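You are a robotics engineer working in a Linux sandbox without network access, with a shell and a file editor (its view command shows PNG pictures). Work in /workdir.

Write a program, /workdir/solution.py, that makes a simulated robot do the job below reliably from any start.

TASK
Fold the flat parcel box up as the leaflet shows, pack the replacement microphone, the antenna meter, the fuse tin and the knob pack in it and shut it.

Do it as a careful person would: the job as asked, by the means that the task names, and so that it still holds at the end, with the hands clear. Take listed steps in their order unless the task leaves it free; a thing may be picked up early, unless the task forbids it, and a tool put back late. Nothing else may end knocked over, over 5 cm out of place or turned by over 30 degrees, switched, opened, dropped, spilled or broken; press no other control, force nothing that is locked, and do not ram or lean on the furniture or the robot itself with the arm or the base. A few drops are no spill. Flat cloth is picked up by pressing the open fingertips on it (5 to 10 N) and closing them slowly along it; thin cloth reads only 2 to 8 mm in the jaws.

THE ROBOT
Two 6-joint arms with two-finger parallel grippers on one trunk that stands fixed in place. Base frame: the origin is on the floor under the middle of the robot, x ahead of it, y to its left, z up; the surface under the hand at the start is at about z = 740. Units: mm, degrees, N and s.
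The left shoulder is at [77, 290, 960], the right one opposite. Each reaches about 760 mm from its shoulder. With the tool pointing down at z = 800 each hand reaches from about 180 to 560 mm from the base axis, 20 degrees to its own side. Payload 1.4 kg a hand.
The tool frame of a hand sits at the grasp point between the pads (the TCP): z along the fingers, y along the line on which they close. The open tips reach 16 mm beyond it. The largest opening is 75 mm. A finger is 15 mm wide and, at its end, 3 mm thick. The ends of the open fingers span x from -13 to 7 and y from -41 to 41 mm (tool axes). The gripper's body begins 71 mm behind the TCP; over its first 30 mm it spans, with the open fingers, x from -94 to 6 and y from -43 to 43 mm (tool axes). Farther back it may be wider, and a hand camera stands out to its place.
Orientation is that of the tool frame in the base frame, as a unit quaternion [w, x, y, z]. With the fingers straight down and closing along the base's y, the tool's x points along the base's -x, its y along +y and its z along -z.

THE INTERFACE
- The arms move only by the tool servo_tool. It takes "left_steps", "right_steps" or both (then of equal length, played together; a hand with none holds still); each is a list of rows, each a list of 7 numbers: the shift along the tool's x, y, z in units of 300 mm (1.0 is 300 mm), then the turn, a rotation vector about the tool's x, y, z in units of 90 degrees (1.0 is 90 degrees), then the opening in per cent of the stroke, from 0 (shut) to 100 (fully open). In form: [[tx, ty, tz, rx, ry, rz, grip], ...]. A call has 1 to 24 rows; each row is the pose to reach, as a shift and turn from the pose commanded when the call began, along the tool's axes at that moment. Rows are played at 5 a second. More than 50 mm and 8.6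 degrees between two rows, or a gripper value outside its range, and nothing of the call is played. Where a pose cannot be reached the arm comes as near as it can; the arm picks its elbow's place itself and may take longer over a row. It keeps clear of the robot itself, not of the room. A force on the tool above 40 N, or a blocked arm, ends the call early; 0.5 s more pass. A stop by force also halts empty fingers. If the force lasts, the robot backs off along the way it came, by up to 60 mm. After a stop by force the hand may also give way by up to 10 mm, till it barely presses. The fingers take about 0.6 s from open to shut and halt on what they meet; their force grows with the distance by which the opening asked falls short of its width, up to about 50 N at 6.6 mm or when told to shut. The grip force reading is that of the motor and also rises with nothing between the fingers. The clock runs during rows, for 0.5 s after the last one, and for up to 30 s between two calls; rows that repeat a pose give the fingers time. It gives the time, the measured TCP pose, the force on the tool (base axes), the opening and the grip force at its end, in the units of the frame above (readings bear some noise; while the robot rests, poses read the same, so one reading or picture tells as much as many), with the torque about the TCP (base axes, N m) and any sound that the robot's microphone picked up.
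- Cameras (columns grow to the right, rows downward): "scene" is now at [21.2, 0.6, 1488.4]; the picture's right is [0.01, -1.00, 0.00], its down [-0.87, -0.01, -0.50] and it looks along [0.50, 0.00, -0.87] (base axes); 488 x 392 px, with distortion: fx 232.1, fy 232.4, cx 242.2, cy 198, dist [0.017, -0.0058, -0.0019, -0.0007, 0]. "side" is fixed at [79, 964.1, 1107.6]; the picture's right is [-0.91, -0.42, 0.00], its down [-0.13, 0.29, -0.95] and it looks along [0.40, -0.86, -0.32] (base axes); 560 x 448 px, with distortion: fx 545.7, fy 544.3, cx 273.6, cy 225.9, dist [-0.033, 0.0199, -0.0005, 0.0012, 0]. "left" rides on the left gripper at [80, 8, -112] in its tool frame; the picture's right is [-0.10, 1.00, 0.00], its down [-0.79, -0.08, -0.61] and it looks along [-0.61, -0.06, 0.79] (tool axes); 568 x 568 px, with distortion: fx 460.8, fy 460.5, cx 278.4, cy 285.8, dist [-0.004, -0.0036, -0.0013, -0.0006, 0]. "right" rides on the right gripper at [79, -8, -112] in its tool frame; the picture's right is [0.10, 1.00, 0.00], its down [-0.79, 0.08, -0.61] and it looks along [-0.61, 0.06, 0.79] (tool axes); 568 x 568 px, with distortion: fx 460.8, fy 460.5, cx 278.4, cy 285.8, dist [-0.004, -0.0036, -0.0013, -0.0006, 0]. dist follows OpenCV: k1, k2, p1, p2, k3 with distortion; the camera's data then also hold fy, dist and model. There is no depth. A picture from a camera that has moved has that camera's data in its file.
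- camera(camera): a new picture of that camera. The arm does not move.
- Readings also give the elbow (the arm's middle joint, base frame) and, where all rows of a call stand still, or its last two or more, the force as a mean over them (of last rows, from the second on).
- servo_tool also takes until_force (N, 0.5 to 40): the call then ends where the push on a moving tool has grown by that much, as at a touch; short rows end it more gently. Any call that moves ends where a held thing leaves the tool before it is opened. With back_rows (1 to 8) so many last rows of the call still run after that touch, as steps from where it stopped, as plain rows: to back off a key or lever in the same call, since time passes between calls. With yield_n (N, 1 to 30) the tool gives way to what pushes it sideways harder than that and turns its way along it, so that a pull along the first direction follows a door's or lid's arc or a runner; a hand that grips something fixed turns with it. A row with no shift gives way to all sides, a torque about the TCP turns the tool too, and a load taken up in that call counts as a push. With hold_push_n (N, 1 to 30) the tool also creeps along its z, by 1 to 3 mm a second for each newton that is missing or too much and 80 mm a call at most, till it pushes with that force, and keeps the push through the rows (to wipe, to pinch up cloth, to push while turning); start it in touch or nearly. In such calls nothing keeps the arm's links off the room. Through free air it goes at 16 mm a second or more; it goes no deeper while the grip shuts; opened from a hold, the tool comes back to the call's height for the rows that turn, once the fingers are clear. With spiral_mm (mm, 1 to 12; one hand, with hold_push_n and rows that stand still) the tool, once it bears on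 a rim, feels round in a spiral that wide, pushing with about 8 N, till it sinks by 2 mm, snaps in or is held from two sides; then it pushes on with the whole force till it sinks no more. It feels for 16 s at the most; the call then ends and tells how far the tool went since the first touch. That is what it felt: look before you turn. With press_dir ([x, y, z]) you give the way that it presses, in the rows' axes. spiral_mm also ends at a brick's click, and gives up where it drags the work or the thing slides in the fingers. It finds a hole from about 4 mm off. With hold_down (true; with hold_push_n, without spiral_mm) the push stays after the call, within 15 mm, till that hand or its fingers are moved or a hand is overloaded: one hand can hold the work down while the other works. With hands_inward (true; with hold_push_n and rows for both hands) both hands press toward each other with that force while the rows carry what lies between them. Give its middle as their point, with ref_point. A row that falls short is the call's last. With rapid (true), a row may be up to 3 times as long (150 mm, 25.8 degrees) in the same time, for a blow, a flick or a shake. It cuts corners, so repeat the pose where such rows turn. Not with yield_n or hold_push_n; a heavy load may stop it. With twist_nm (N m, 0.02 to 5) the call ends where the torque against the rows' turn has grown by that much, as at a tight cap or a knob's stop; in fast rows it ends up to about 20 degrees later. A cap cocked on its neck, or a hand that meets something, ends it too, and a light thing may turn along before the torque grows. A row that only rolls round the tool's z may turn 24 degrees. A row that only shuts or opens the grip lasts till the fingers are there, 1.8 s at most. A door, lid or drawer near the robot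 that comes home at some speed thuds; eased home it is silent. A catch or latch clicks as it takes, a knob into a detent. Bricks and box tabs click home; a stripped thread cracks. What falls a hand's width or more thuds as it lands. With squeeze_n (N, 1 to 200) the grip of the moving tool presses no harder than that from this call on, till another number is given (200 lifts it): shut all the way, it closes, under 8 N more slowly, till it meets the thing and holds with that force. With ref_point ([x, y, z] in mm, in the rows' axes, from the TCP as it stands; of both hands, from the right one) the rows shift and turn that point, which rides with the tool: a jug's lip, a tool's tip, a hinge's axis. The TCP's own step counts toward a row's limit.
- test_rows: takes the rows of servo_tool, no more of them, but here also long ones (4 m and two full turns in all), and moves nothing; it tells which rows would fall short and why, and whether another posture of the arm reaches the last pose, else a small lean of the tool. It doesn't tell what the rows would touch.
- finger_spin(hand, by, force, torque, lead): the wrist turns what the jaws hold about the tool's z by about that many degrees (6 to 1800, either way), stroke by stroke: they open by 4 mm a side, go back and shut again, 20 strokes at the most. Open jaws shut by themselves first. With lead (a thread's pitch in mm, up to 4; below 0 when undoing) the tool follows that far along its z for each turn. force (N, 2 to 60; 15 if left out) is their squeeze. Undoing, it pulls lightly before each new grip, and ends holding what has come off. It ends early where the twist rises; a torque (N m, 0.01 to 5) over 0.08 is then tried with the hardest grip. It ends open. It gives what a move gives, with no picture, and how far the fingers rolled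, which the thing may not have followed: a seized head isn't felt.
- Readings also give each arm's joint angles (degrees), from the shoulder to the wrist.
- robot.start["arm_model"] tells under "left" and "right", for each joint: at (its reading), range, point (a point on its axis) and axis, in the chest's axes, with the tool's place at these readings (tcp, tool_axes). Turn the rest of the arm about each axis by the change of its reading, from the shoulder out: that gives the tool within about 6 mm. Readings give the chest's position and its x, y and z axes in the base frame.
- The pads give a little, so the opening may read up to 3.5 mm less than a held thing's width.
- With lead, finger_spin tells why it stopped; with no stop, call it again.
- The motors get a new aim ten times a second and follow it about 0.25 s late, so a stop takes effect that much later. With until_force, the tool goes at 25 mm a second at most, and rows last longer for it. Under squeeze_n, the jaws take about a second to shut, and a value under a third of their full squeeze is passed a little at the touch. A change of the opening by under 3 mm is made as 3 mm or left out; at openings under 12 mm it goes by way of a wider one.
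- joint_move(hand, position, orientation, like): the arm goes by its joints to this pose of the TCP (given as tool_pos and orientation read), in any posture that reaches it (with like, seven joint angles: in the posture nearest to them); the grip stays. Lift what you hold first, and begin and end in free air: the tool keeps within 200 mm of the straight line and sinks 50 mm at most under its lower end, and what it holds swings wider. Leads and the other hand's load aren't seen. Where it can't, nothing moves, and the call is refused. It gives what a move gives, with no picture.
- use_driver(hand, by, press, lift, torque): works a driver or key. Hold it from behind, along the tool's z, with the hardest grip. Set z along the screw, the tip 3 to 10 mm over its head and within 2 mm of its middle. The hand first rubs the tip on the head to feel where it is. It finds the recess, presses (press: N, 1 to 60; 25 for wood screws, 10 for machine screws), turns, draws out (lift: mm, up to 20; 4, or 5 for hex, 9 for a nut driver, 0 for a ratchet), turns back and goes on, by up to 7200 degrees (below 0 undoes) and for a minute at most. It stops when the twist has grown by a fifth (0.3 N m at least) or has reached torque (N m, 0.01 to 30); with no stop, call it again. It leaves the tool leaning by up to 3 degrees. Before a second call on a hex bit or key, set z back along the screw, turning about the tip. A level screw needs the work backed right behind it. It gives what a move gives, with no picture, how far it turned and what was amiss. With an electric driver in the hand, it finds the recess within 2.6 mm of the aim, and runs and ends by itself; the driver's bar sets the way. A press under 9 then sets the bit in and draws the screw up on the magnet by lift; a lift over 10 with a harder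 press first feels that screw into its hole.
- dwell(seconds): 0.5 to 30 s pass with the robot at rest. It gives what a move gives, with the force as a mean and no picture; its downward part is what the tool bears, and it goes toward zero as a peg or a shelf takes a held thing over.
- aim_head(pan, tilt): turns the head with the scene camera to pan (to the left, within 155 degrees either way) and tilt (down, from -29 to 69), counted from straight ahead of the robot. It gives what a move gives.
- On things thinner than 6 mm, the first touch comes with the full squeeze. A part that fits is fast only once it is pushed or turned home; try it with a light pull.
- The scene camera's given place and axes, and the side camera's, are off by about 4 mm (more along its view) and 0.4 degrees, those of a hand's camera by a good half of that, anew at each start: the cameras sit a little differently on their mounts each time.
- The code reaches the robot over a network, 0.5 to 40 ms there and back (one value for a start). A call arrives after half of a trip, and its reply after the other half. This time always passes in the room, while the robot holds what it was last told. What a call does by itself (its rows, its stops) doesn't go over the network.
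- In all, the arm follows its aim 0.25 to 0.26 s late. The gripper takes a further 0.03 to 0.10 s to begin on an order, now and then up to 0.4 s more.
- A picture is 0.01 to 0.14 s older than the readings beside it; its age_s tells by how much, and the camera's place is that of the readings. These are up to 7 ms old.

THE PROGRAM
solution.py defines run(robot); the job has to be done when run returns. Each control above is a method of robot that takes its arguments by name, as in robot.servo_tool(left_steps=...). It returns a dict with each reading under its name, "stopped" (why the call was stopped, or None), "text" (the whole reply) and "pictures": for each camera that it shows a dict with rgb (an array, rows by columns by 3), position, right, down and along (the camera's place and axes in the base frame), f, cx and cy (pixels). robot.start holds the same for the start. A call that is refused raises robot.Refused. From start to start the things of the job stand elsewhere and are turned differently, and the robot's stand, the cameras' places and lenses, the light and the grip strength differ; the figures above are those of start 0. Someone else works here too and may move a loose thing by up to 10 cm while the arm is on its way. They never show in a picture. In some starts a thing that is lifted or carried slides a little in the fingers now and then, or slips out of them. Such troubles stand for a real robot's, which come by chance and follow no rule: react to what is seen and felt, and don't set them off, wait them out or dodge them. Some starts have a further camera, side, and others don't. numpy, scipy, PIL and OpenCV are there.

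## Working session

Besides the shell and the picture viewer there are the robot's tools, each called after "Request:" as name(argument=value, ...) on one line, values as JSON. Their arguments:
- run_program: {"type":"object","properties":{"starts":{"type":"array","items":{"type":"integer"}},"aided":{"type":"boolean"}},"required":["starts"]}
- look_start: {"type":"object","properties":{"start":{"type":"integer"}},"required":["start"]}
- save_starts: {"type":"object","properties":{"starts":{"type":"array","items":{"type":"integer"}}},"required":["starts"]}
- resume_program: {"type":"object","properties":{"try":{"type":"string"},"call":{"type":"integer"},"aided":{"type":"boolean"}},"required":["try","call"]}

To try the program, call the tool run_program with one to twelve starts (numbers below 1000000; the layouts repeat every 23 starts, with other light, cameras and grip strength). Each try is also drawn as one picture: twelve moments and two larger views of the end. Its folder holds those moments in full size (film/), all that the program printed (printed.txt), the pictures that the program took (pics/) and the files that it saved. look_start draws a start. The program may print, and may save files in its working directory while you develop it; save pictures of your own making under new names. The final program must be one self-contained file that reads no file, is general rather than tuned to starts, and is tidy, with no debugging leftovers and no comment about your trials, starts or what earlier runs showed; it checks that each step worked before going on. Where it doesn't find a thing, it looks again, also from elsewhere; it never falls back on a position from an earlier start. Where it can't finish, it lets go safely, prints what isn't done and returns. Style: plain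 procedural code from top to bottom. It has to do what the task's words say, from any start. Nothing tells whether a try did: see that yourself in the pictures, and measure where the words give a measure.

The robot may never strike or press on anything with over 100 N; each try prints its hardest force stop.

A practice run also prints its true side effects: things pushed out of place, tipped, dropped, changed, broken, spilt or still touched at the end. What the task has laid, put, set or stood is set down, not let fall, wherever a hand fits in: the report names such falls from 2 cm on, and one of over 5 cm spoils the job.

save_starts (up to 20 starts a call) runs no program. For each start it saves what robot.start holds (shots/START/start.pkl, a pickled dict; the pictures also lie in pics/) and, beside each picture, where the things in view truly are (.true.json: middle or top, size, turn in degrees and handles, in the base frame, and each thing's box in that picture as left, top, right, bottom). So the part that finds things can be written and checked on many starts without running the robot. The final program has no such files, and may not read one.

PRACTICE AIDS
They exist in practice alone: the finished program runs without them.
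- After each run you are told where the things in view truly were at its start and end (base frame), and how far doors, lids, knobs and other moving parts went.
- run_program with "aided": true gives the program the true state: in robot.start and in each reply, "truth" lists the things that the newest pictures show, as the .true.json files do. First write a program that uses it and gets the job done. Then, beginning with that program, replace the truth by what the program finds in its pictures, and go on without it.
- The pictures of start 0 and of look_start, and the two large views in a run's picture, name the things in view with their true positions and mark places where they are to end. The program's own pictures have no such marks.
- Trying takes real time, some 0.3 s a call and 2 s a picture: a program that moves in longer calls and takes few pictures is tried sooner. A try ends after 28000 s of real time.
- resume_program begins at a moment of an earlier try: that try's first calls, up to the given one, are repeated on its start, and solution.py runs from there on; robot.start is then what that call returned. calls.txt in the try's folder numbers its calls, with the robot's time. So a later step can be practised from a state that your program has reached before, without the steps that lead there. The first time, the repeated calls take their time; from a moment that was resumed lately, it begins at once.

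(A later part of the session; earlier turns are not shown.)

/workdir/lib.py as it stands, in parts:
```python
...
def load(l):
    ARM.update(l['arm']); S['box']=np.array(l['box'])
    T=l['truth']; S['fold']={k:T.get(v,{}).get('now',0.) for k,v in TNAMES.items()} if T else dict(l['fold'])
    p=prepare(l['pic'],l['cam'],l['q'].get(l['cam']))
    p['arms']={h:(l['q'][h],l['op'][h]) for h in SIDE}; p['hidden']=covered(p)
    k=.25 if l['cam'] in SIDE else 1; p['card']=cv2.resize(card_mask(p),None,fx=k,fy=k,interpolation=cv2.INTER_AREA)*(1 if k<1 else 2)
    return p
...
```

```bash
cd /workdir; cat src/f_lid.py src/dbg.py
```

```text
# ---------------------------------------------------------------- the lid

def take(hand, name, grip, gap=50, squeeze=22, **angles):
    """Take a panel by its faces."""
    p, R = on_panel(name, *grip, **angles)
    travel(hand, p - 60 * R[:, 2], R, gap)
    settle(hand, within=3)
    look(hand, name)
    p, R = on_panel(name, *grip, **angles)
    move(hand, (p - 45 * R[:, 2], R), (p, R), step=12)
    settle(hand, within=2)
    move(hand, (None, None), gap=0, squeeze=squeeze, rest=4)
    S['fold'].update(angles)
    st(hand, 'took ' + name)


def bend(hand, name, grip, angles, force=(0, 0, 0)):
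    """Move the panel in the fingers so that the creases come to these angles."""
    start = {key: S['fold'][key] for key in angles}
    count = int(max(abs(angles[key] - start[key]) for key in angles) / 5) + 1
    stops = [on_panel(name, *grip, **{key: start[key] + (angles[key] - start[key]) * i / count for key in angles})
             for i in range(1, count + 1)]
    move(hand, *stops, step=14, force=force)
    S['fold'].update(angles)


def let_go(hand, gap=36, back=50):
    """Open the fingers and draw them off along their length, as far as the arm reaches."""
    move(hand, (None, None), gap=gap, rest=1)
    p, R = true_pose(hand, ARM[hand]['q'])
    stops = [(p + R @ (TIP - d * Z), R) for d in range(5, back + 1, 5)]
    stops = [stop for stop in stops if reachable(hand, *stop, room=0)]
    print('   back off', 5 * len(stops))
    move(hand, (None, None), *stops[-1:], step=15)
    settle(hand, within=4)


def wall_pose(z=42.):
    return front_pose(-75.8, z, 0)


def hold_wall():
    """Hold the box by its double front wall and press it onto the table."""
    hand = 'right'
    travel(hand, *wall_pose(95), 45)
    settle(hand, within=3)
    look(hand, 'front')
    move(hand, wall_pose(75), wall_pose(), step=12)
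    settle(hand, within=2)
    move(hand, (None, None), gap=0, squeeze=40, rest=4)
    st(hand, 'wall held')


def carry_box(pose):
    before, stops = S['box'].copy(), []
    move('right', wall_pose(), rows=3)
    for share in np.linspace(0, 1, 9)[1:]:
        S['box'] = before + (np.array(pose) - before) * share
        stops.append(wall_pose())
    move('right', *stops, step=12, angle=3)
    settle('right', within=2)
    move('right', (None, None), force=(0, 0, -12), rows=5)
    oracle()
    st('right', 'carried')


FLAP_GRIP = ([-15, 319, 0], [.34, -.94, 0], -X)


def raise_lid():
    hand = 'left'
    for _ in range(4):
        if S['fold']['flap'] > 19:
            break
        lift_edge(hand, place(-10, 288.3, 0), way(0, 1, 0), 53, way(-1, 0, 0), S['fold']['flap'], goal=44, back=12)
        oracle()
    take(hand, 'flap', FLAP_GRIP, 46, flap=46)
    bend(hand, 'flap', FLAP_GRIP, dict(back=20, flap=35, lid=3))
    for back, lid, flap in (45, 6, 22), (70, 9, 10), (90, 14, 0):
        bend(hand, 'flap', FLAP_GRIP, dict(back=back, flap=flap, lid=lid), 2 * way(0, np.cos(np.radians(back)), np.sin(np.radians(back))))
    move(hand, (None, None), force=way(0, -1.2, 2), rest=2)
    call('dwell', seconds=4)
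    look(hand)
    ARM[hand]['force'] = way(0, -1.2, -6)
    for back, lid, flap in (85, 20, 2), (76, 27, 6), (66, 36, 8), (56, 46, 10), (48, 54, 10), (44, 58, 10), (44, 58, 10):
        S['fold'].update(back=back, lid=lid, flap=flap)
        steer(hand, on_panel('flap', *FLAP_GRIP), most=14, step=5, rows=3)
        st(hand, 'lid')
    call('dwell', seconds=4)
    st(hand, 'lid set')
    bend(hand, 'flap', FLAP_GRIP, dict(back=45, lid=28, flap=15))
    let_go(hand)
    look(hand, 'lid')
    st(hand, 'rest')


def fold_wing(e):
    hand, name = 'left', ('near wing' if e < 0 else 'far wing')
    grip = ([e * 133, 247, 0], -Y, -e * X)
    first = min(a for a in range(0, 50, 2) if reachable(hand, *on_panel(name, *grip, **{name: a}), room=4))
    take(hand, name, grip, 66, **{name: first})
    for angles in {'back': 50, 'lid': 24, name: 80}, {'back': 55, 'lid': 26, name: 130}, {'back': 58, 'lid': 28, name: 156}:
        bend(hand, name, grip, angles)
        st(hand, 'wing')
    call('dwell', seconds=4)
    bend(hand, name, grip, {'back': 45, 'lid': 22, name: 92})
    let_go(hand)
    look(hand, 'lid')
    st(hand, 'rest')


def fold_flap():
    hand = 'left'
    grip = ([-22, 319, 0], [.5, -.866, 0], -X)
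    take(hand, 'flap', grip, 66)
    bend(hand, 'flap', grip, dict(back=20, flap=50, lid=24))
    bend(hand, 'flap', grip, dict(back=13, flap=104, lid=24), way(0, 3, 1))
    st(hand, 'flap')
    call('dwell', seconds=4)
    bend(hand, 'flap', grip, dict(back=36, lid=26, flap=58))
    let_go(hand)
    look(hand, 'lid')
    st(hand, 'rest')


def lid_pose(back, lid, s, aside=0.):
    """The left hand's pose with its closed fingertips on the outside of the lid, s from its crease."""
    p = on_panel('lid', [0, 140.2 + s, -3.5 - aside], -Y, -X, back=back, lid=lid)[0]
    lean = np.interp(back + lid, (50, 100, 180), (70, 45, 35))
    return p, rot(way(0, 1, 0), -28) @ tilted(way(-1, 0, 0), way(0, 1, 0), lean)


def flap_pose(lid, flap, aside=0.):
    """The right hand's pose with the side of its closed fingers at the flap's edge."""
    edge = on_panel('flap', [0, 341.3, 0], -Y, -X, back=90, lid=lid, flap=flap)[0]
    return edge + way(0, -5 - aside, -12), front_pose(0, 0, 6)[1]


def shut_lid():
    hand = 'left'
    travel('right', *front_pose(-100, 75, 40, 0), 0)
    move('right', front_pose(-92, 50, 40, 0), step=10)
    settle('right', within=2)
    move('right', front_pose(-82.5, 50, 40, 0), step=3)
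    st('right', 'stop')
    back, lid = S['fold']['back'], S['fold']['lid']
    p, R = lid_pose(back, lid, 25, 8)
    print(S['fold'], solve(hand, p - 45 * R[:, 2] - R @ TIP, R))
    travel(hand, p - 45 * R[:, 2], R, 0)
    move(hand, (p, R), step=10)
    settle(hand, within=2)
    for share in np.linspace(0, 1, 6):
        steer(hand, lid_pose(back + (90 - back) * share, lid + 9 * share, 25), step=8)
        st(hand, 'raise')
    for angle, s in (lid + 9, 28), (46, 40), (50, 55), (54, 70), (57, 85), (58, 95):
        steer(hand, lid_pose(90, angle, s), step=6)
        st(hand, 'lid')
    look('right', 'flap')
    mark('ajar')
    flap = S['fold']['flap']
    move('right', front_pose(-125, 60, 40, 0), flap_pose(58, flap, 35), flap_pose(58, flap, 8), step=12)
    settle('right', within=2)
    look('right', 'flap')
    for angle in np.linspace(flap, 106, 7):
        steer('right', flap_pose(58, angle), step=4)
        st('right', 'flap')
    for lid in 62, 66, 70, 74:
        steer(hand, lid_pose(90, lid, 95), step=4)
        steer('right', front_pose(-66, 77, 6, 0), step=4)
        st(hand, 'in')
    look('right', 'flap')
    move('right', front_pose(-120, 82, 15, 0), step=8)
    for lid in 80, 85, 90:
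        steer(hand, lid_pose(90, lid, 100), step=4)
        st(hand, 'down')
    move(hand, (None, None), force=(0, 0, -8), rows=4)
    call('dwell', seconds=4)
    st(hand, 'pressed')
    rise(hand, 80)
    call('dwell', seconds=10)
    look(hand)
    st(hand, 'shut')

# ---- dev helpers
import pickle, os, time, sys
np.set_printoptions(precision=1, suppress=True, linewidth=200)
LOG = []; CALLS = []; TRUTH = {}; SHOWN = {}
START = int(os.getcwd().split('start')[-1].split('_')[0]) if 'start' in os.getcwd() else -1
_call = call
def call(name, **a):
    r = _call(name, **a); S['n'] = S.get('n', 0) + 1
    for t in r.get('truth', []): TRUTH[t['name'].replace('flat parcel box', '').strip() or 'box'] = dict(t, at=S['read']['t'])
    if name == 'servo_tool':
        CALLS.append({h: (ARM[h]['told'], ARM[h]['q'], ARM[h]['way'], joints(h), r[h + '_wrist_force'], r[h + '_moment'], ARM[h]['push']) for h in SIDE})
    extra = [(k, v) for k, v in r.items() if not any(w in k for w in ('tool_pos', 'orientation', 'force', 'moment', 'opening', 'joint', 'elbow', 'chest', 'head', 'truth', 'pictures', 'text', 'stopped', 'taken', 'so far')) and k != 't']
    if extra or r['stopped']: print('  NOTE', S['n'], r['stopped'], extra)
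    if name == 'camera':
        c = a['camera']
        if c in r['pictures']: LOG.append(dict(n=S['n'], cam=c, pic=r['pictures'][c], q={h: joints(h) for h in SIDE}, op={h: opening(h) for h in SIDE}, arm=pickle.loads(pickle.dumps(ARM)), truth=dict(TRUTH), tag=S.get('tag'), box=pickle.loads(pickle.dumps(S.get('box'))), fold=dict(S.get('fold', {}))))
    return r
def dump():
    pickle.dump(LOG, open('log.pkl', 'wb')); pickle.dump(CALLS, open('calls.pkl', 'wb'))
def mark(name):
    pickle.dump(({k: v for k, v in S.items() if k != 'robot'}, ARM, TRUTH), open('ck_%s.pkl' % name, 'wb')); print('MARK', name, 'call', S['n'], 't', S['read']['t'])
def restore(robot, path):
    s, a, t = pickle.load(open(path, 'rb')); t = {k: dict(v, at=0) for k, v in t.items()}; S.update(s); ARM.update(a); TRUTH.update(t); S['robot'] = robot
    for h in SIDE: ARM[h].setdefault('force', np.zeros(3))
def ang():
    s = ' '.join(''.join(w[0] for w in k.split()).upper() + '=%d' % t['now'] + ('' if t['at'] > S['read']['t'] - .45 else '?') for k, t in sorted(TRUTH.items()) if 'now' in t and abs(t['now'] - SHOWN.get(k, 0)) > 1.2)
    for k, t in TRUTH.items():
        if 'now' in t and abs(t['now'] - SHOWN.get(k, 0)) > 1.2: SHOWN[k] = t['now']
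    if 'box' in TRUTH:
        t = TRUTH['box']; s += ' box %s %d %d' % (np.round(t['centre']).astype(int).tolist(), t['yaw'], t['tilt'])
    return s
def st(h, tag='', point=TIP):
    c, B = place(0, 0, 0), heading()
    p, R = true_pose(h, joints(h)); w, Rw = true_pose(h, ARM[h]['q']); r = S['read']
    print(f"[{S['n']}] {tag} {h[0]}", B.T @ (p + R @ point - c), 'e', B.T @ (p + R @ point - w - Rw @ point), 'r', B.T @ turn_of(R @ Rw.T), 'f', B.T @ ARM[h]['force'], 'op', r[h + '_opening'], r[h + '_gripper_force'], ang(), 'ROOM %d' % S['room'] if S.get('room', 99) < 40 else ''); S['room'] = 99
def peek(tag=None):
    S['tag'] = tag
    call('camera', camera='scene')
    try: call('camera', camera='side')
    except Exception: pass
    S['tag'] = None
def true_box():
    P = {'left side': (-96.5, 0), 'right side': (96.5, 0), 'front wall': (0, -79), 'back wall': (0, 79)}
    n = TRUTH['box']['at']
    A = [(0, 0)] + [P[k] for k in P if k in TRUTH and TRUTH[k]['at'] > n - 2]; B = [TRUTH['box']['centre'][:2]] + [TRUTH[k]['pivot'][:2] for k in P if k in TRUTH and TRUTH[k]['at'] > n - 2]
    A = np.array(A, float); B = np.array(B, float)
    return least_squares(lambda x: np.r_[(A @ rot(Z, x[2])[:2, :2].T + x[:2] - B).ravel(), x[2] - TRUTH['box']['yaw']], np.r_[B[0], TRUTH['box']['yaw']]).x
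def oracle(first=False):
    peek(); t = true_box()
    if first: S['tie'] = (S['box'].copy(), t)
    a, b = S['tie']; S['fold'] = true_fold()
    S['box'] = np.r_[a[:2] + rot(Z, a[2] - b[2])[:2, :2] @ (t - b)[:2], t[2] + a[2] - b[2]]
TNAMES = {'front': 'front wall', 'top': 'wall top', 'inner': 'inner wall', 'back': 'back wall', 'lid': 'lid', 'flap': 'lid flap'}
for _e, _n in (('near', 'left'), ('far', 'right')):
    TNAMES.update({_e + ' side': _n + ' side', _e + ' wing': _n + ' lid wing', _e + ' front ear': _n + ' front ear', _e + ' back ear': _n + ' back ear'})
def true_fold(T=None):
    T = T or TRUTH
    f = {k: T.get(v, {}).get('now', 0.) for k, v in TNAMES.items()}
    n = T['box']['at']; fresh = [k for k in ('back', 'lid', 'flap', 'near wing', 'far wing') if TNAMES[k] in T and T[TNAMES[k]]['at'] > n - 2]
    stale = [k for k in ('back', 'lid') if k not in fresh]
    if stale and fresh:
        pose = np.r_[T['box']['centre'][:2], T['box']['yaw']]; old = np.array([S.get('fold', f)[k] for k in stale])
        def err(x):
            g = {**f, **dict(zip(stale, x))}; out = []
            for k in fresh:
                o = np.array(PANELS[k][3]); R, t = folded(k, g)
                out.append(to_room(R @ np.r_[(o.min(0) + o.max(0)) / 2, 0] + t, pose) - T[TNAMES[k]]['centre'])
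            return np.r_[np.ravel(out), (x - old) / 15]
        f.update(zip(stale, least_squares(err, old).x))
    return f
def look(hand, *what):
    S['tag'] = what; photo(hand); oracle(); print('   fold', {k: int(S['fold'][k]) for k in ('back', 'lid', 'flap', 'near wing', 'far wing')})
def tang(k): return TRUTH[k]['now']
```

```bash
cd /workdir; for f in dev/x13.py dev/x14.py dev/x15.py dev/x16.py dev/x17.py dev/x11.py dev/x10.py dev/x9.py dev/x8.py dev/x7.py dev/x6.py; do echo "## $f"; cat $f; done; cat lib.py ds.py; cat t17.py; python tab.py
```

```text
## dev/x13.py
def run(robot):
    begin(robot); restore(robot, '/workdir/runs/026_start7/ck_sides.pkl')
    try:
        rise('left', 30); swing('left', place(0, 90, 130), tilted(way(0, 1, 0)))
        rise('right', 40); hold_at(80, -197, 20, 40)
        fold_ear(-1, -1, tang('left side')); oracle()
        swing('left', place(0, 40, 130), tilted(way(0, 1, 0)))
        rise('right', 40); hold_at(-60, -192, -30)
        fold_ear(1, -1, tang('right side'), wait=25); oracle()
        fold_ear(-1, 1, tang('left side'), wait=.5); oracle()
        fold_ear(1, 1, tang('right side'), wait=10); oracle()
        mark('ears')
        rise('right', 60); park('right')
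        for _ in range(3):
            now = tang('inner wall') + tang('wall top')
            if now > 9: break
            lift_edge('left', place(-22, -140.2, 0), way(0, -1, 0), 65.3, way(-1, 0, 0), now, goal=40, back=12, inset=4, slide=0, press=18, squeeze=6); oracle()
        hold_down('left', place(0, 35, 0), tilted(way(0, 1, 0), way(0, 1, 0), 30), 0); st('left', 'hold')
        mark('held')
        roll_front(); oracle()
        mark('front')
    finally: dump()
## dev/x14.py
def run(robot):
    begin(robot); restore(robot, '/workdir/runs/030_start7/ck_front.pkl')
    try:
        oracle()
        rise('left', 100); park('left')
        travel('right', *front_pose(-75.8, 85, 0), 3); settle('right')
        touch_down('right', front_pose(-75.8, 65, 0)[0], 14); call('dwell', seconds=3); st('right', 'seated')
        rise('right', 30); st('right', 'up')
        hold_wall()
        carry_box((400, 78, 8))
        mark('carried')
        raise_lid()
        mark('raised')
        carry_box((405, 70, 24))
        fold_wing(-1); fold_wing(1)
        mark('wings')
        fold_flap()
        mark('flap')
    finally: dump()
## dev/x15.py
def run(robot):
    begin(robot); restore(robot, '/workdir/runs/031_start7/ck_carried.pkl')
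    try:
        oracle()
        raise_lid()
        mark('raised')
        park('left')
        carry_box((405, 70, 27))
        fold_wing(-1); fold_wing(1)
        mark('wings')
        fold_flap()
        mark('flap')
        shut_lid()
    finally: dump()
## dev/x16.py
def run(robot):
    begin(robot); restore(robot, '/workdir/runs/034_start7/ck_wings.pkl')
    try:
        oracle()
        park('left')
        carry_box((405, 110, -3))
        fold_flap()
        mark('flap')
        shut_lid()
    finally: dump()
## dev/x17.py
def run(robot):
    begin(robot); restore(robot, '/workdir/runs/037_start7/ck_flap.pkl')
    try:
        move('right', wall_pose(), rows=3)
        move('right', (None, None), gap=36, rest=1)
        move('right', wall_pose(100), step=15)
        oracle()
        shut_lid()
    finally: dump()
## dev/x11.py
def run(robot):
    begin(robot); restore(robot, '/workdir/runs/023_start7/ck_sides.pkl')
    try:
        sweep_side(-1, tang('left side')); oracle()
        sweep_side(1, tang('right side')); oracle()
        mark('sides')
        rise('left', 30); swing('left', place(0, 90, 130), tilted(way(0, 1, 0)))
        rise('right', 40); hold_at(80, -197, 20, 40)
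        fold_ear(-1, -1, tang('left side')); oracle()
        swing('left', place(0, 40, 130), tilted(way(0, 1, 0)))
        rise('right', 40); hold_at(-60, -192, -30)
        fold_ear(1, -1, tang('right side')); oracle()
        fold_ear(-1, 1, tang('left side')); oracle()
        fold_ear(1, 1, tang('right side')); oracle()
        mark('ears')
        rise('right', 60); park('right')
        for _ in range(3):
            now = tang('inner wall')
            if now > 7: break
            lift_edge('left', place(-22, -146, 0), way(0, -1, 0), 59.5, way(-1, 0, 0), now, goal=40, back=12); oracle()
        hold_down('left', place(0, 35, 0), tilted(way(0, 1, 0), way(0, 1, 0), 30), 0); st('left', 'hold')
        mark('held')
        roll_front(); oracle()
        mark('front')
    finally: dump()
## dev/x10.py
def run(robot):
    begin(robot); restore(robot, '/workdir/runs/023_start7/ck_ears.pkl')
    try:
        rise('right', 60); park('right')
        for _ in range(4):
            now = tang('inner wall')
            if now > 7: break
            lift_edge('left', place(-22, -146, 0), way(0, -1, 0), 59.5, way(-1, 0, 0), now, goal=40, back=12); oracle()
        mark('pinched')
        hold_down('left', place(0, 35, 0), tilted(way(0, 1, 0), way(0, 1, 0), 30), 0); st('left', 'hold')
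        mark('held')
        roll_front(); oracle()
        mark('front')
    finally: dump()
## dev/x9.py
def run(robot):
    begin(robot); restore(robot, '/workdir/runs/021_start7/ck_near.pkl')
    try:
        for _ in range(3):
            now = tang('right side')
            if now > 14: break
            lift_edge('left', place(96.5, 20, 0), way(1, 0, 0), 61, way(0, -1, 0), now); oracle()
        mark('pinched')
        rise('left', 40)
        hold_at(0, -112)
        sweep_side(1, tang('right side')); oracle()
        sweep_side(-1, tang('left side')); oracle()
        mark('sides')
        rise('left', 30); swing('left', place(0, 90, 130), tilted(way(0, 1, 0)))
        rise('right', 40); hold_at(80, -197, 20, 40)
        fold_ear(-1, -1, tang('left side')); oracle()
        swing('left', place(0, 40, 130), tilted(way(0, 1, 0)))
        rise('right', 40); hold_at(-60, -192, -30)
        fold_ear(1, -1, tang('right side')); oracle()
        mark('front')
        fold_ear(-1, 1, tang('left side')); oracle()
        fold_ear(1, 1, tang('right side')); oracle()
        mark('ears')
    finally: dump()
## dev/x8.py
def run(robot):
    begin(robot); restore(robot, '/workdir/runs/016_start7/ck_drag.pkl')
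    try:
        raise_side(-1, (385, 180, 0)); mark('near')
        raise_side(1, (385, 180, 0)); mark('sides')
        hold_down('left', place(-10, 40, 0), tilted(way(-1, 0, 0), way(0, 1, 0), 25), 0); st('left', 'hold')
        for e in (-1, 1): fold_ear('right', e, -1); oracle()
        rise('left', 80); park('left')
        hold_down('right', place(0, -112, 0), tilted(way(0, -1, 0), way(0, -1, 0), 30)); st('right', 'hold')
        for e in (-1, 1): fold_ear('left', e, 1); oracle()
        mark('ears')
    finally: dump()
## dev/x7.py
def run(robot):
    begin(robot); restore(robot, '/workdir/runs/019_start7/ck_carried.pkl')
    rise('right', 40)
    p = place(-10, -112, 0); hold_down('right', p, tilted(way(0, -1, 0), way(-.3, -1, 0), 30)); st('right', 'hold')
    for i in range(4):
        lift_edge('left', place(96.5, 20, 0), way(1, 0, 0), 61, way(0, -1, 0), tang('right side')); oracle()
        if tang('right side') > 33: break
    push_side_over('left', 1, 20, tang('right side'))
    oracle(); mark('sides')
    rise('right', 70); park('right')
    hold_down('left', place(-10, 40, 0), tilted(way(-1, 0, 0), way(0, 1, 0), 25), 40); st('left', 'hold')
    for e in (-1, 1): fold_ear('right', e, -1); oracle()
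    rise('left', 80); park('left')
    hold_down('right', place(0, -112, 0), tilted(way(0, -1, 0), way(0, -1, 0), 30)); st('right', 'hold')
    for e in (-1, 1): fold_ear('left', e, 1); oracle()
    mark('ears')
    dump()
## dev/x6.py
def run(robot):
    begin(robot); restore(robot, '/workdir/runs/018_start7/ck_near.pkl')
    h = 'left'; out = way(-1, 0, 0); O = place(-96.5, 20, 1.5); R0 = frame(-Z, way(0, 1, 0)); ax = np.cross(out, Z)
    def at(phi, rho, lean): return O + rho * (out * np.cos(np.radians(phi)) + Z * np.sin(np.radians(phi))), rot(ax, -lean) @ R0
    p, R = at(55, 45, 10)
    move(h, (p + 50 * Z, R)); move(h, (p, R), step=15)
    for wait in (10, 30, 30):
        move(h, *[at(a, 45, 10) for a in np.linspace(55, 155, 6)], step=8, rest=1); st(h, 'push')
        call('dwell', seconds=wait); st(h, 'waited')
        move(h, *[at(a, 45, 10) for a in np.linspace(155, 55, 8)], step=12, rest=1); st(h, '   rest')
    rise(h); rise('right'); park('right')
    carry('left', (-98, 20, 25), (390, 190, 0)); oracle(); print(S['box'])
    hold_down('right', place(-40, -165, 0)); st('right', 'hold')
    mark('carried')
    for i in range(3):
        lift_edge('left', place(96.5, 30, 0), way(1, 0, 0), 61, way(0, -1, 0), tang('right side')); oracle()
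        if tang('right side') > 12: break
    fold_over('left', place(96.5, 30, 1.5), way(1, 0, 0), 61, way(0, -1, 0), tang('right side'))
    oracle(); mark('sides'); dump()
import glob
exec(''.join(open(f).read() for f in ['/workdir/src/a_kin.py','/workdir/src/b_move.py','/workdir/src/c_see.py','/workdir/src/cc_track.py']+sorted(glob.glob('/workdir/src/[d-z]_*.py'))))
import pickle,json,time,sys
from PIL import Image
np.set_printoptions(precision=2,suppress=True,linewidth=200)
TNAMES = {'front': 'front wall', 'top': 'wall top', 'inner': 'inner wall', 'back': 'back wall', 'lid': 'lid', 'flap': 'lid flap'}
for _e, _n in (('near', 'left'), ('far', 'right')):
    TNAMES.update({_e + ' side': _n + ' side', _e + ' wing': _n + ' lid wing', _e + ' front ear': _n + ' front ear', _e + ' back ear': _n + ' back ear'})
def load(l):
    ARM.update(l['arm']); S['box']=np.array(l['box'])
    T=l['truth']; S['fold']={k:T.get(v,{}).get('now',0.) for k,v in TNAMES.items()} if T else dict(l['fold'])
    p=prepare(l['pic'],l['cam'],l['q'].get(l['cam']))
    p['arms']={h:(l['q'][h],l['op'][h]) for h in SIDE}; p['hidden']=covered(p)
    k=.25 if l['cam'] in SIDE else 1; p['card']=cv2.resize(card_mask(p),None,fx=k,fy=k,interpolation=cv2.INTER_AREA)*(1 if k<1 else 2)
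    return p
def overlay(p,camera,pose,fold,scale=1):
    im=cv2.resize(p['rgb'],None,fx=scale,fy=scale,interpolation=cv2.INTER_CUBIC).copy()
    h=cv2.resize(p['hidden'],None,fx=scale,fy=scale,interpolation=cv2.INTER_NEAREST)
    cv2.drawContours(im,cv2.findContours(h,cv2.RETR_LIST,cv2.CHAIN_APPROX_NONE)[0],-1,(0,120,255),1)
    m=visible_marks(p,camera,panel_frames(pose,fold),fold,MARK_PANEL>=0)
    for at,ac,b,line,rim in zip(m['at'],m['across'],m['band'],m['line'],m['rim']):
        a=((at+.5)*scale-.5); c=a+ac*b*scale
        cv2.circle(im,tuple(np.round(a).astype(int).tolist()),1,(255,0,255) if line else (0,255,0) if rim else (0,255,255),-1)
        if b>1: cv2.circle(im,tuple(np.round(c).astype(int).tolist()),1,(255,0,0),-1)
    return im
def sheet(ims,n,out='v/a.png',labels=None):
    H=max(i.shape[0] for i in ims); W=max(i.shape[1] for i in ims)
    im=np.zeros((((len(ims)-1)//n+1)*H,n*W,3),np.uint8)
    for i,t in enumerate(ims):
        t=np.ascontiguousarray(t)
        if labels: cv2.putText(t,labels[i],(2,14),0,.5,(255,255,0),1)
        im[i//n*H:i//n*H+t.shape[0],i%n*W:i%n*W+t.shape[1]]=t
    Image.fromarray(im).save(out)
from lib import *
def dataset(runs):
    out=[]
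    for r in runs:
        for f in glob.glob('runs/%s_start*/log.pkl'%r):
            for i,l in enumerate(pickle.load(open(f,'rb'))):
                l['id']='%s/%d'%(f.split('/')[1].replace('_start','s'),l['n']); out.append(l)
    return out
if __name__=='__main__':
    D=[l for l in dataset(sys.argv[1:]) if l['cam'] in SIDE]
    print(len(D))
    n=8; W=240
    im=np.zeros((((len(D)-1)//n+1)*W,n*W,3),np.uint8)
    for i,l in enumerate(D):
        t=cv2.resize(l['pic']['rgb'],(W,W),interpolation=cv2.INTER_AREA).copy()
        cv2.putText(t,l['id']+l['cam'][0],(2,12),0,.45,(255,255,0),1)
        im[i//n*W:i//n*W+W,i%n*W:i%n*W+W]=t
    Image.fromarray(im).save('v/a.png')
from lib import *
N=['replacement microphone','antenna meter','fuse tin','knob pack']
rows=[]
for cam,pad,size in ('scene',22,130),('right',130,190):
  for n in N:
    ims=[]
    for i in list(range(26)):
        for f in glob.glob(f'shots/{i}/pics/*{cam}.true.json'):
            for t in json.load(open(f))['things']:
                if t['name']==n:
                    b=t.get('box') or t.get('bbox'); im=np.array(Image.open(f.replace('.true.json','.png')).convert('RGB'))
                    cx,cy=int((b[0]+b[2])/2),int((b[1]+b[3])/2)
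                    c=cv2.getRectSubPix(im,(2*pad,2*pad),(cx,cy)); ims.append(cv2.resize(c,(size,size),interpolation=cv2.INTER_CUBIC))
    k=1900//size; ims=(ims+[np.zeros((size,size,3),np.uint8)]*k)[:k]
    r=np.hstack(ims); rows.append(np.pad(r,((0,0),(0,1900-r.shape[1]),(0,0))))
Image.fromarray(np.vstack(rows)).save('v/a.png')
0 [438.0, 183.0, 741.0] [193.0, 158.0, 3.0] 30.0 | [('repl', [305, -108], 149), ('ante', [409, -63], -72), ('fuse', [589, -46], -28), ('knob', [613, -221], -177)] [0.1, 0.0, 960.0] [0.5, 60.0]
    [('replacement microphone', [48.0, 78.0, 24.0]), ('antenna meter', [44.0, 86.0, 22.0]), ('fuse tin', [38.0, 58.0, 18.0]), ('knob pack', [40.0, 66.0, 20.0])]
1 [451.0, 212.0, 741.0] [193.0, 158.0, 3.0] 4.0 | [('repl', [436, -262], 78), ('ante', [297, -62], -165), ('fuse', [442, -186], -76), ('knob', [541, -87], 36)] [-0.2, 0.0, 959.9] [6.9, 62.3]
    [('replacement microphone', [48.0, 78.0, 24.0]), ('antenna meter', [44.0, 86.0, 22.0]), ('fuse tin', [38.0, 58.0, 18.0]), ('knob pack', [40.0, 66.0, 20.0])]
2 [496.0, 167.0, 741.0] [193.0, 158.0, 3.0] 7.0 | [('repl', [370, -126], 67), ('ante', [444, -260], -22), ('fuse', [599, -144], 44), ('knob', [346, -238], 154)] [0.1, 0.1, 959.8] [-5.1, 58.7]
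    [('replacement microphone', [48.0, 78.0, 24.0]), ('antenna meter', [44.0, 86.0, 22.0]), ('fuse tin', [38.0, 58.0, 18.0]), ('knob pack', [40.0, 66.0, 20.0])]
3 [463.0, 265.0, 741.0] [193.0, 158.0, 3.0] 30.0 | [('repl', [578, -190], -159), ('ante', [294, 49], -95), ('fuse', [435, -74], -24), ('knob', [554, -66], -92)] [-0.1, -0.0, 960.1] [19.2, 68.8]
4 [407.0, 180.0, 741.0] [193.0, 158.0, 3.0] -13.0 | [('repl', [300, -181], -126), ('ante', [312, -282], 77), ('fuse', [409, -209], 101), ('knob', [512, -138], 149)] [-0.2, -0.1, 960.1] [1.5, 64.0]
5 [450.0, 123.0, 741.0] [193.0, 158.0, 3.0] 3.0 | [('repl', [465, -310], 28), ('ante', [358, -221], 165), ('fuse', [505, -173], -74), ('knob', [313, -108], 176)] [-0.1, -0.1, 960.0] [5.8, 68.8]
6 [345.0, 142.0, 741.0] [193.0, 158.0, 3.0] 35.0 | [('repl', [289, -78], -84), ('ante', [350, -187], 59), ('fuse', [517, -87], 25), ('knob', [634, -25], -70)] [-0.0, -0.1, 959.9] [-1.2, 61.8]
7 [440.0, 136.0, 741.0] [193.0, 158.0, 3.0] 7.0 | [('repl', [419, -250], -96), ('ante', [541, -155], 112), ('fuse', [448, -146], 87), ('knob', [325, -83], -172)] [0.1, 0.1, 959.9] [-5.2, 60.5]
8 [482.0, 272.0, 741.0] [193.0, 158.0, 3.0] 7.0 | [('repl', [595, -14], 81), ('ante', [357, -163], 149), ('fuse', [638, -144], 132), ('knob', [505, -118], -72)] [0.1, 0.1, 960.0] [1.5, 67.1]
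9 [395.0, 96.0, 741.0] [193.0, 158.0, 3.0] 1.0 | [('repl', [210, -207], -85), ('ante', [361, -182], -97), ('fuse', [390, -312], -36), ('knob', [468, -173], 159)] [0.1, -0.1, 960.0] [-11.5, 62.0]
10 [393.0, 198.0, 741.0] [193.0, 158.0, 3.0] 11.0 | [('repl', [582, -169], 170), ('ante', [353, -225], 90), ('fuse', [458, -130], 138), ('knob', [464, -236], 13)] [-0.1, 0.2, 960.0] [-1.8, 56.7]
11 [356.0, 226.0, 741.0] [193.0, 158.0, 3.0] 2.0 | [('repl', [261, -29], 133), ('ante', [286, -146], -143), ('fuse', [421, -62], 86), ('knob', [507, -37], -170)] [0.0, 0.2, 959.8] [11.8, 65.6]
12 [361.0, 144.0, 741.0] [193.0, 158.0, 3.0] 7.0 | [('repl', [268, -166], -169), ('ante', [364, -201], 177), ('fuse', [603, -184], 133), ('knob', [491, -189], 86)] [-0.1, -0.0, 959.9] [3.7, 62.7]
13 [429.0, 348.0, 741.0] [193.0, 158.0, 3.0] 17.0 | [('repl', [309, 97], 22), ('ante', [335, -125], -153), ('fuse', [335, -30], 6), ('knob', [446, -101], 20)] [0.0, -0.0, 960.0] [2.9, 68.8]
14 [488.0, 291.0, 741.0] [193.0, 158.0, 3.0] 19.0 | [('repl', [410, -54], 62), ('ante', [684, -102], 68), ('fuse', [649, 29], -142), ('knob', [546, 7], -72)] [0.0, -0.1, 960.0] [23.2, 50.2]
15 [435.0, 202.0, 741.0] [193.0, 158.0, 3.0] 20.0 | [('repl', [411, -46], -102), ('ante', [361, -134], 118), ('fuse', [625, 15], -126), ('knob', [484, -162], -65)] [-0.0, 0.2, 960.0] [17.2, 68.8]
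16 [411.0, 192.0, 741.0] [193.0, 158.0, 3.0] -37.0 | [('repl', [301, -159], -1), ('ante', [329, -287], -22), ('fuse', [493, -176], 46), ('knob', [393, -62], 59)] [-0.0, -0.0, 960.0] [0.2, 63.0]
17 [407.0, 230.0, 741.0] [193.0, 158.0, 3.0] -30.0 | [('repl', [465, -120], -152), ('ante', [296, -94], -171), ('fuse', [469, -14], 136), ('knob', [585, -35], 68)] [0.1, -0.0, 960.0] [3.6, 63.9]
18 [472.0, 345.0, 741.0] [193.0, 158.0, 3.0] -17.0 | [('repl', [359, 34], 15), ('ante', [470, -102], -54), ('fuse', [608, 115], 3), ('knob', [456, 4], -49)] [-0.2, 0.1, 960.0] [11.4, 56.8]
19 [337.0, 122.0, 741.0] [193.0, 158.0, 3.0] -5.0 | [('repl', [326, -179], 104), ('ante', [265, -308], -165), ('fuse', [443, -199], 58), ('knob', [375, -291], 132)] [0.0, 0.1, 960.0] [-3.8, 57.8]
20 [494.0, 261.0, 741.0] [193.0, 158.0, 3.0] -17.0 | [('repl', [440, -13], 81), ('ante', [474, -101], -81), ('fuse', [622, 25], 106), ('knob', [598, -119], 22)] [0.1, 0.2, 960.0] [5.5, 60.2]
21 [363.0, 289.0, 741.0] [193.0, 158.0, 3.0] 24.0 | [('repl', [476, -76], -19), ('ante', [313, -100], -84), ('fuse', [411, 14], -178), ('knob', [494, -179], -142)] [0.1, -0.0, 959.8] [14.4, 60.2]
22 [443.0, 285.0, 741.0] [193.0, 158.0, 3.0] 8.0 | [('repl', [441, -45], 53), ('ante', [555, -88], 93), ('fuse', [555, 22], -171), ('knob', [627, 59], -15)] [-0.2, -0.1, 960.1] [10.4, 57.7]
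23 [438.0, 182.0, 741.0] [193.0, 158.0, 3.0] 30.0 | [('repl', [305, -108], 149), ('ante', [409, -63], -72), ('fuse', [589, -47], -28), ('knob', [613, -221], -177)] [0.1, 0.0, 960.1] [8.8, 62.8]
    [('replacement microphone', [48.0, 78.0, 24.0]), ('antenna meter', [44.0, 86.0, 22.0]), ('fuse tin', [38.0, 58.0, 18.0]), ('knob pack', [40.0, 66.0, 20.0])]
24 [451.0, 212.0, 741.0] [193.0, 158.0, 3.0] 4.0 | [('repl', [436, -262], 78), ('ante', [297, -62], -165), ('fuse', [442, -186], -76), ('knob', [541, -87], 36)] [-0.1, -0.0, 960.0] [-5.4, 61.9]
    [('replacement microphone', [48.0, 78.0, 24.0]), ('antenna meter', [44.0, 86.0, 22.0]), ('fuse tin', [38.0, 58.0, 18.0]), ('knob pack', [40.0, 66.0, 20.0])]
25 [496.0, 167.0, 741.0] [193.0, 158.0, 3.0] 7.0 | [('repl', [370, -126], 67), ('ante', [444, -260], -22), ('fuse', [599, -144], 44), ('knob', [346, -238], 154)] [0.1, 0.2, 959.9] [1.3, 59.8]
    [('replacement microphone', [48.0, 78.0, 24.0]), ('antenna meter', [44.0, 86.0, 22.0]), ('fuse tin', [38.0, 58.0, 18.0]), ('knob pack', [40.0, 66.0, 20.0])]
46 [438.0, 182.0, 741.0] [193.0, 158.0, 3.0] 30.0 | [('repl', [305, -108], 149), ('ante', [409, -63], -72), ('fuse', [589, -47], -28), ('knob', [613, -221], -177)] [0.0, -0.1, 959.9] [0.0, 60.1]
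    [('replacement microphone', [48.0, 78.0, 24.0]), ('antenna meter', [44.0, 86.0, 22.0]), ('fuse tin', [38.0, 58.0, 18.0]), ('knob pack', [40.0, 66.0, 20.0])]
{'flat parcel box right front ear', 'flat parcel box lid', 'flat parcel box front wall', 'flat parcel box left back ear', 'fuse tin', 'knob pack', 'flat parcel box back wall', 'flat parcel box inner wall', 'antenna meter', 'flat parcel box left side', 'flat parcel box', 'replacement microphone', 'flat parcel box inside', 'flat parcel box right back ear', 'flat parcel box left front ear', 'flat parcel box right lid wing', 'flat parcel box right side', 'flat parcel box left lid wing', 'flat parcel box wall top'}
```

```bash
cd /workdir; grep -n "def drag_blank" -A32 runs/016_start7/solution.py; tail -25 runs/016_start7/solution.py; cat runs/016_start7/printed.txt | tail -30; python -c "
import json;d=json.load(open('shots/7/pics/000_scene.true.json'));print(json.dumps(d)[:2500])"; ls shots/7 shots/7/pics
```

```text
612:def drag_blank(goal):
613-    """Press both open fingertips on the base and slide the blank toward a pose."""
614-    hand = 'left'
615-    R = rot(Z, (S['box'][2] - goal[2]) / 2) @ leaning(hand, place(-20, 20, 0))
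616-    go_over(hand, place(-20, 20, 45), R, 75)
617-    move(hand, (place(-20, 20, 12), R))
618-    move(hand, (place(-20, 20, 2), R), step=4)
619-    move(hand, (None, None), force=(0, 0, -4))
620-    end = to_room([-20, 20, 2], goal)
621-    pull = unit(end - place(-20, 20, 2)) * 2
622-    R = rot(Z, goal[2] - S['box'][2]) @ R
623-    move(hand, (end, R), step=8, angle=2.5, force=pull - 4 * Z, rest=2)
624-    move(hand, (where(hand) + 50 * Z, R), step=15)
625-
626-
627-# ---- dev helpers
628-import pickle, os, time, sys
629-np.set_printoptions(precision=1, suppress=True, linewidth=200)
630-LOG = []; CALLS = []; TRUTH = {}
631-START = int(os.getcwd().split('start')[-1].split('_')[0]) if 'start' in os.getcwd() else -1
632-_call = call
633-def call(name, **a):
634-    r = _call(name, **a); S['n'] = S.get('n', 0) + 1
635-    for t in r.get('truth', []): TRUTH[t['name'].replace('flat parcel box', '').strip() or 'box'] = dict(t, at=S['n'])
636-    if name == 'servo_tool':
637-        CALLS.append({h: (ARM[h]['told'], ARM[h]['q'], ARM[h]['way'], joints(h), r[h + '_wrist_force'], r[h + '_moment'], ARM[h]['push']) for h in SIDE})
638-    extra = [(k, v) for k, v in r.items() if not any(w in k for w in ('tool_pos', 'orientation', 'force', 'moment', 'opening', 'joint', 'elbow', 'chest', 'head', 'truth', 'pictures', 'text', 'stopped', 'taken')) and k != 't']
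639-    if extra or r['stopped']: print('  NOTE', S['n'], r['stopped'], extra)
640-    if name == 'camera':
641-        c = a['camera']
642-        if c in r['pictures']: LOG.append(dict(n=S['n'], cam=c, pic=r['pictures'][c], q={h: joints(h) for h in SIDE}, op={h: opening(h) for h in SIDE}, arm=pickle.loads(pickle.dumps(ARM)), truth=dict(TRUTH), tag=S.get('tag'), box=pickle.loads(pickle.dumps(S.get('box')))))
643-    return r
644-def dump():
    S['box'] = np.r_[a[:2] + rot(Z, a[2] - b[2])[:2, :2] @ (t - b)[:2], t[2] + a[2] - b[2]]
def tang(k): return TRUTH[k]['now']
def run(robot):
    begin(robot); S['n'] = 0
    for h in SIDE: park(h)
    find_blank(); learn_arms(); oracle(True)
    for i in range(2):
        drag_blank([385, 200, 0]); st('left'); oracle(); print(S['box'])
    mark('drag')
    h = 'left'; n = way(-1, 0, 0); t = way(0, 1, 0); O = place(-96.5, 20, 0)
    R0 = frame(-Z, t); sg = np.sign(R0[:, 1] @ n); ax = np.cross(n, Z)
    Rw = lambda a: rot(ax, a) @ R0
    inner = lambda g: TIP - sg * Y * g / 2
    A = O - 7 * n
    go_over(h, A + 37.5 * n + 50 * Z, Rw(-2), 75); move(h, (A + 12 * Z, Rw(-2)), point=inner(75)); settle(h); st(h, 'hover', inner(75))
    move(h, (A + 2 * Z, Rw(-2.3)), point=inner(75), step=4); move(h, (None, None), force=(0, 0, -15), rest=1); st(h, 'press', inner(75))
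    move(h, (A + 2 * Z, Rw(-2.3)), point=inner(69), gap=0, squeeze=10, force=(0, 0, -15), rest=5); st(h, 'sq', inner(opening(h)))
    g = opening(h)
    for a in (3, 9, 15, 21, 27, 33, 39, 45):
        move(h, (A + 2 * Z, Rw(a)), point=inner(g), angle=1.5, force=(0, 0, -15)); st(h, a, inner(opening(h)))
        if opening(h) < 50: break
    peek()
    move(h, (where(h, inner(opening(h))) + 4 * Z, None), point=inner(opening(h)))
    move(h, (A + 8 * Z, Rw(a / 2)), point=inner(75), gap=75, rest=2); st(h, 'open', inner(75))
    mark('p1'); dump()
  NOTE 96 stopped in row 6 (left hand): the force on the tool passed its limit at 40 N (the readings are from after the stop); the commanded pose is now the measured one [('stops so far', '1, the hardest at 40 N')]
[96] sq l [-96.2  19.6   4. ] e [-0.  0.  0.] r [0. 0. 0.] F [-1  0  5] op 64.0 6.1  box [425, 160, 741] 6 0
  NOTE 97 None [('stops so far', '1, the hardest at 40 N')]
[97] 3 l [-101.3   19.6    3.5] e [-9.2 -0.4  1.3] r [0.2 1.5 0.4] F [-5  1 20] op 58.8 9.5 LS=5 box [426, 161, 741] 6 0
  NOTE 98 None [('stops so far', '1, the hardest at 40 N')]
[98] 9 l [-100.6   18.8    3.6] e [-8.5 -1.2  1.2] r [0.2 1.1 0.3] F [-5  0 19] op 58.8 8.9 LS=11 box [426, 161, 741] 6 0
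  NOTE 99 None [('stops so far', '1, the hardest at 40 N')]
[99] 15 l [-101.    18.6    3.6] e [-8.8 -1.4  0.9] r [0.1 1.2 0.3] F [-5  0 18] op 58.4 7.9 LS=17 box [426, 161, 741] 6 0
  NOTE 100 None [('stops so far', '1, the hardest at 40 N')]
[100] 21 l [-99.9  18.3   3.8] e [-7.8 -1.7  0.8] r [-0.1  1.   0.4] F [-4 -1 17] op 58.4 7.3 LS=23 box [426, 161, 741] 6 0
  NOTE 101 None [('stops so far', '1, the hardest at 40 N')]
[101] 27 l [-101.3   18.     4.5] e [-8.3 -2.   0.7] r [-0.2  1.2  0.4] F [-4  0 18] op 56.0 9.7 LS=29 box [427, 161, 741] 6 0
  NOTE 102 None [('stops so far', '1, the hardest at 40 N')]
[102] 33 l [-100.8   17.4    4.6] e [-7.9 -2.6  0.4] r [-0.1  1.3  0.5] F [-5  0 16] op 56.0 9.6 LS=35 box [427, 161, 741] 6 0
  NOTE 103 None [('stops so far', '1, the hardest at 40 N')]
[103] 39 l [-99.8  17.3   4.8] e [-7.2 -2.7  0.2] r [-0.2  0.9  0.6] F [-5  0 16] op 56.0 9.2 LS=40 box [427, 161, 741] 6 0
Traceback (most recent call last):
  File "solution.py", line 693, in run
    move(h, (A + 2 * Z, Rw(a)), point=inner(g), angle=1.5, force=(0, 0, -15)); st(h, a, inner(opening(h)))
    ~~~~^^^^^^^^^^^^^^^^^^^^^^^^^^^^^^^^^^^^^^^^^^^^^^^^^^^^^^^^^^^^^^^^^^^^^
  File "solution.py", line 215, in move
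    return play({hand: plan(hand, stops, **how)}, **({'squeeze_n': squeeze} if squeeze else {}))
                       ~~~~^^^^^^^^^^^^^^^^^^^^
  File "solution.py", line 174, in plan
    raise GiveUp('a pose is out of the %s arm\'s reach' % hand)
<run_path>.GiveUp: a pose is out of the left arm's reach
{"time_s": 0.0, "things": [{"name": "flat parcel box", "centre": [440.0, 136.0, 741.0], "size": [193.0, 158.0, 3.0], "yaw": 7.0, "tilt": 0, "foot_top_z": [740.0, 743.0], "box": [180, 181, 220, 226]}, {"name": "replacement microphone", "centre": [419.0, -250.0, 752.0], "size": [48.0, 78.0, 24.0], "yaw": -96.0, "tilt": 0, "foot_top_z": [740.0, 764.0], "box": [282, 189, 293, 207]}, {"name": "flat parcel box inside", "top": [440.0, 138.0, 743.0], "size": [166.0, 121.0], "yaw": 7.0}, {"name": "antenna meter", "centre": [541.0, -155.0, 751.0], "size": [44.0, 86.0, 22.0], "yaw": 112.0, "tilt": 0, "foot_top_z": [740.0, 762.0], "box": [254, 169, 270, 185]}, {"name": "fuse tin", "centre": [448.0, -146.0, 749.0], "size": [38.0, 58.0, 18.0], "yaw": 87.0, "tilt": 0, "foot_top_z": [740.0, 758.0], "box": [258, 187, 268, 201]}, {"name": "knob pack", "centre": [325.0, -83.0, 750.0], "size": [40.0, 66.0, 20.0], "yaw": -172.0, "tilt": 0, "foot_top_z": [740.0, 760.0], "box": [243, 214, 261, 228]}, {"name": "flat parcel box left side", "centre": [314.0, 121.0, 741.0], "moves": "turns", "axis": [-0.12, 0.99, 0.0], "pivot": [344.0, 125.0, 741.0], "now": 0.0, "shut_open": [90.0, 0.0], "box": [182, 218, 222, 240]}, {"name": "flat parcel box left front ear", "centre": [326.0, 17.0, 741.0], "handles": [[341.0, -4.0, 741.0]], "moves": "turns", "axis": [-0.99, -0.12, 0.0], "pivot": [322.0, 46.0, 741.0], "now": -0.0, "shut_open": [90.0, 0.0], "box": [219, 217, 236, 232]}, {"name": "flat parcel box left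 back ear", "centre": [302.0, 226.0, 741.0], "handles": [[311.0, 249.0, 741.0]], "moves": "turns", "axis": [0.99, 0.12, 0.0], "pivot": [304.0, 196.0, 741.0], "now": 0.0, "shut_open": [90.0, 0.0], "box": [167, 226, 184, 242]}, {"name": "flat parcel box inner wall", "centre": [461.0, -40.0, 741.0], "handles": [[464.0, -62.0, 741.0]], "moves": "turns", "axis": [-0.99, -0.12, 0.0], "pivot": [457.0, -10.0, 741.0], "now": -0.0, "shut_open": [90.0, 0.0], "box": [228, 177, 250, 214]}, {"name": "flat parcel box front wall", "centre": [453.0, 27.0, 741.0], "moves": "turns", "axis": [-0.99, -0.12, 0.0], "pivot": [449.0, 58.0, 741.0], "now": -0.0, "shut_open": [90.0, 0.0], "box": [214, 178, 235, 218]}, {"name": "flat parcel box back wall", "centre": [427.0, 245.0, 741.0], "moves": "turns", "axis": [0.99, 0.12, 0.0], "pivot": [431.0, 215.0, 741.0], "now": -0.0, "shut_open": [90.0, 0.0], "box": [166, 197, 182, 229]}, {"name": "flat parcel box wall top", "centre": [457.0, -7.0, 741.0], "moves": "turns",
shots/7:
pics
start.pkl

shots/7/pics:
000_left.json
000_left.png
000_left.true.json
000_right.json
000_right.png
000_right.true.json
000_scene.json
000_scene.png
000_scene.true.json
000_side.json
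000_side.png
000_side.true.json
```

View /workdir/start0/pics/000_scene.png

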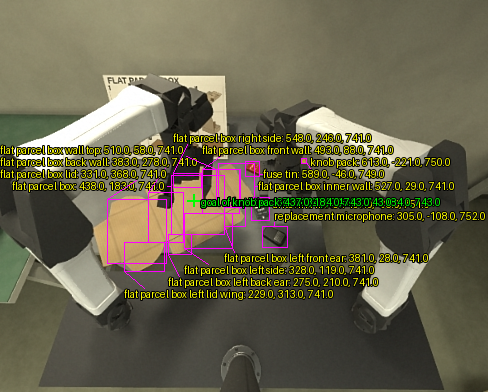

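```bash
cd /workdir; sed -i "s/if t\['name'\]==n:/if t['name']==n and 'box' in t:/" t17.py; python t17.py; grep -v NOTE runs/016_start7/printed.txt | head -20
```

```text
left 7 0.7094923612584695
right 7 0.6238013128370685
[78]  l [-45.4  75.8  48.1] e [ 1.9 -3.3 -5. ] r [-1.   0.2 -0.5] F [ 1  0 -2] op 74.9 0.1  box [432, 151, 742] 6 0
[429.9 148.9   6.8]
[85]  l [-40.3  59.6  48.4] e [ 1.1 -3.6 -4.7] r [-1.1 -0.  -0.3] F [ 0  1 -2] op 74.9 0.1  box [426, 161, 742] 6 0
[424.  158.2   6.5]
MARK drag call 86 t 119.1
[93] hover l [-90.9  20.9  11.7] e [-1.4  0.9 -0.3] r [0.1 0.2 0.3] F [-1  3  1] op 74.9 0.0  box [426, 161, 742] 6 0
[95] press l [-91.   19.4   5. ] e [-1.5 -0.6  3. ] r [-0.2  0.5  0.2] F [ 3  0 22] op 74.5 0.0  box [426, 161, 742] 6 0
[96] sq l [-96.2  19.6   4. ] e [-0.  0.  0.] r [0. 0. 0.] F [-1  0  5] op 64.0 6.1  box [425, 160, 741] 6 0
[97] 3 l [-101.3   19.6    3.5] e [-9.2 -0.4  1.3] r [0.2 1.5 0.4] F [-5  1 20] op 58.8 9.5 LS=5 box [426, 161, 741] 6 0
[98] 9 l [-100.6   18.8    3.6] e [-8.5 -1.2  1.2] r [0.2 1.1 0.3] F [-5  0 19] op 58.8 8.9 LS=11 box [426, 161, 741] 6 0
[99] 15 l [-101.    18.6    3.6] e [-8.8 -1.4  0.9] r [0.1 1.2 0.3] F [-5  0 18] op 58.4 7.9 LS=17 box [426, 161, 741] 6 0
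[100] 21 l [-99.9  18.3   3.8] e [-7.8 -1.7  0.8] r [-0.1  1.   0.4] F [-4 -1 17] op 58.4 7.3 LS=23 box [426, 161, 741] 6 0
[101] 27 l [-101.3   18.     4.5] e [-8.3 -2.   0.7] r [-0.2  1.2  0.4] F [-4  0 18] op 56.0 9.7 LS=29 box [427, 161, 741] 6 0
[102] 33 l [-100.8   17.4    4.6] e [-7.9 -2.6  0.4] r [-0.1  1.3  0.5] F [-5  0 16] op 56.0 9.6 LS=35 box [427, 161, 741] 6 0
[103] 39 l [-99.8  17.3   4.8] e [-7.2 -2.7  0.2] r [-0.2  0.9  0.6] F [-5  0 16] op 56.0 9.2 LS=40 box [427, 161, 741] 6 0
Traceback (most recent call last):
```

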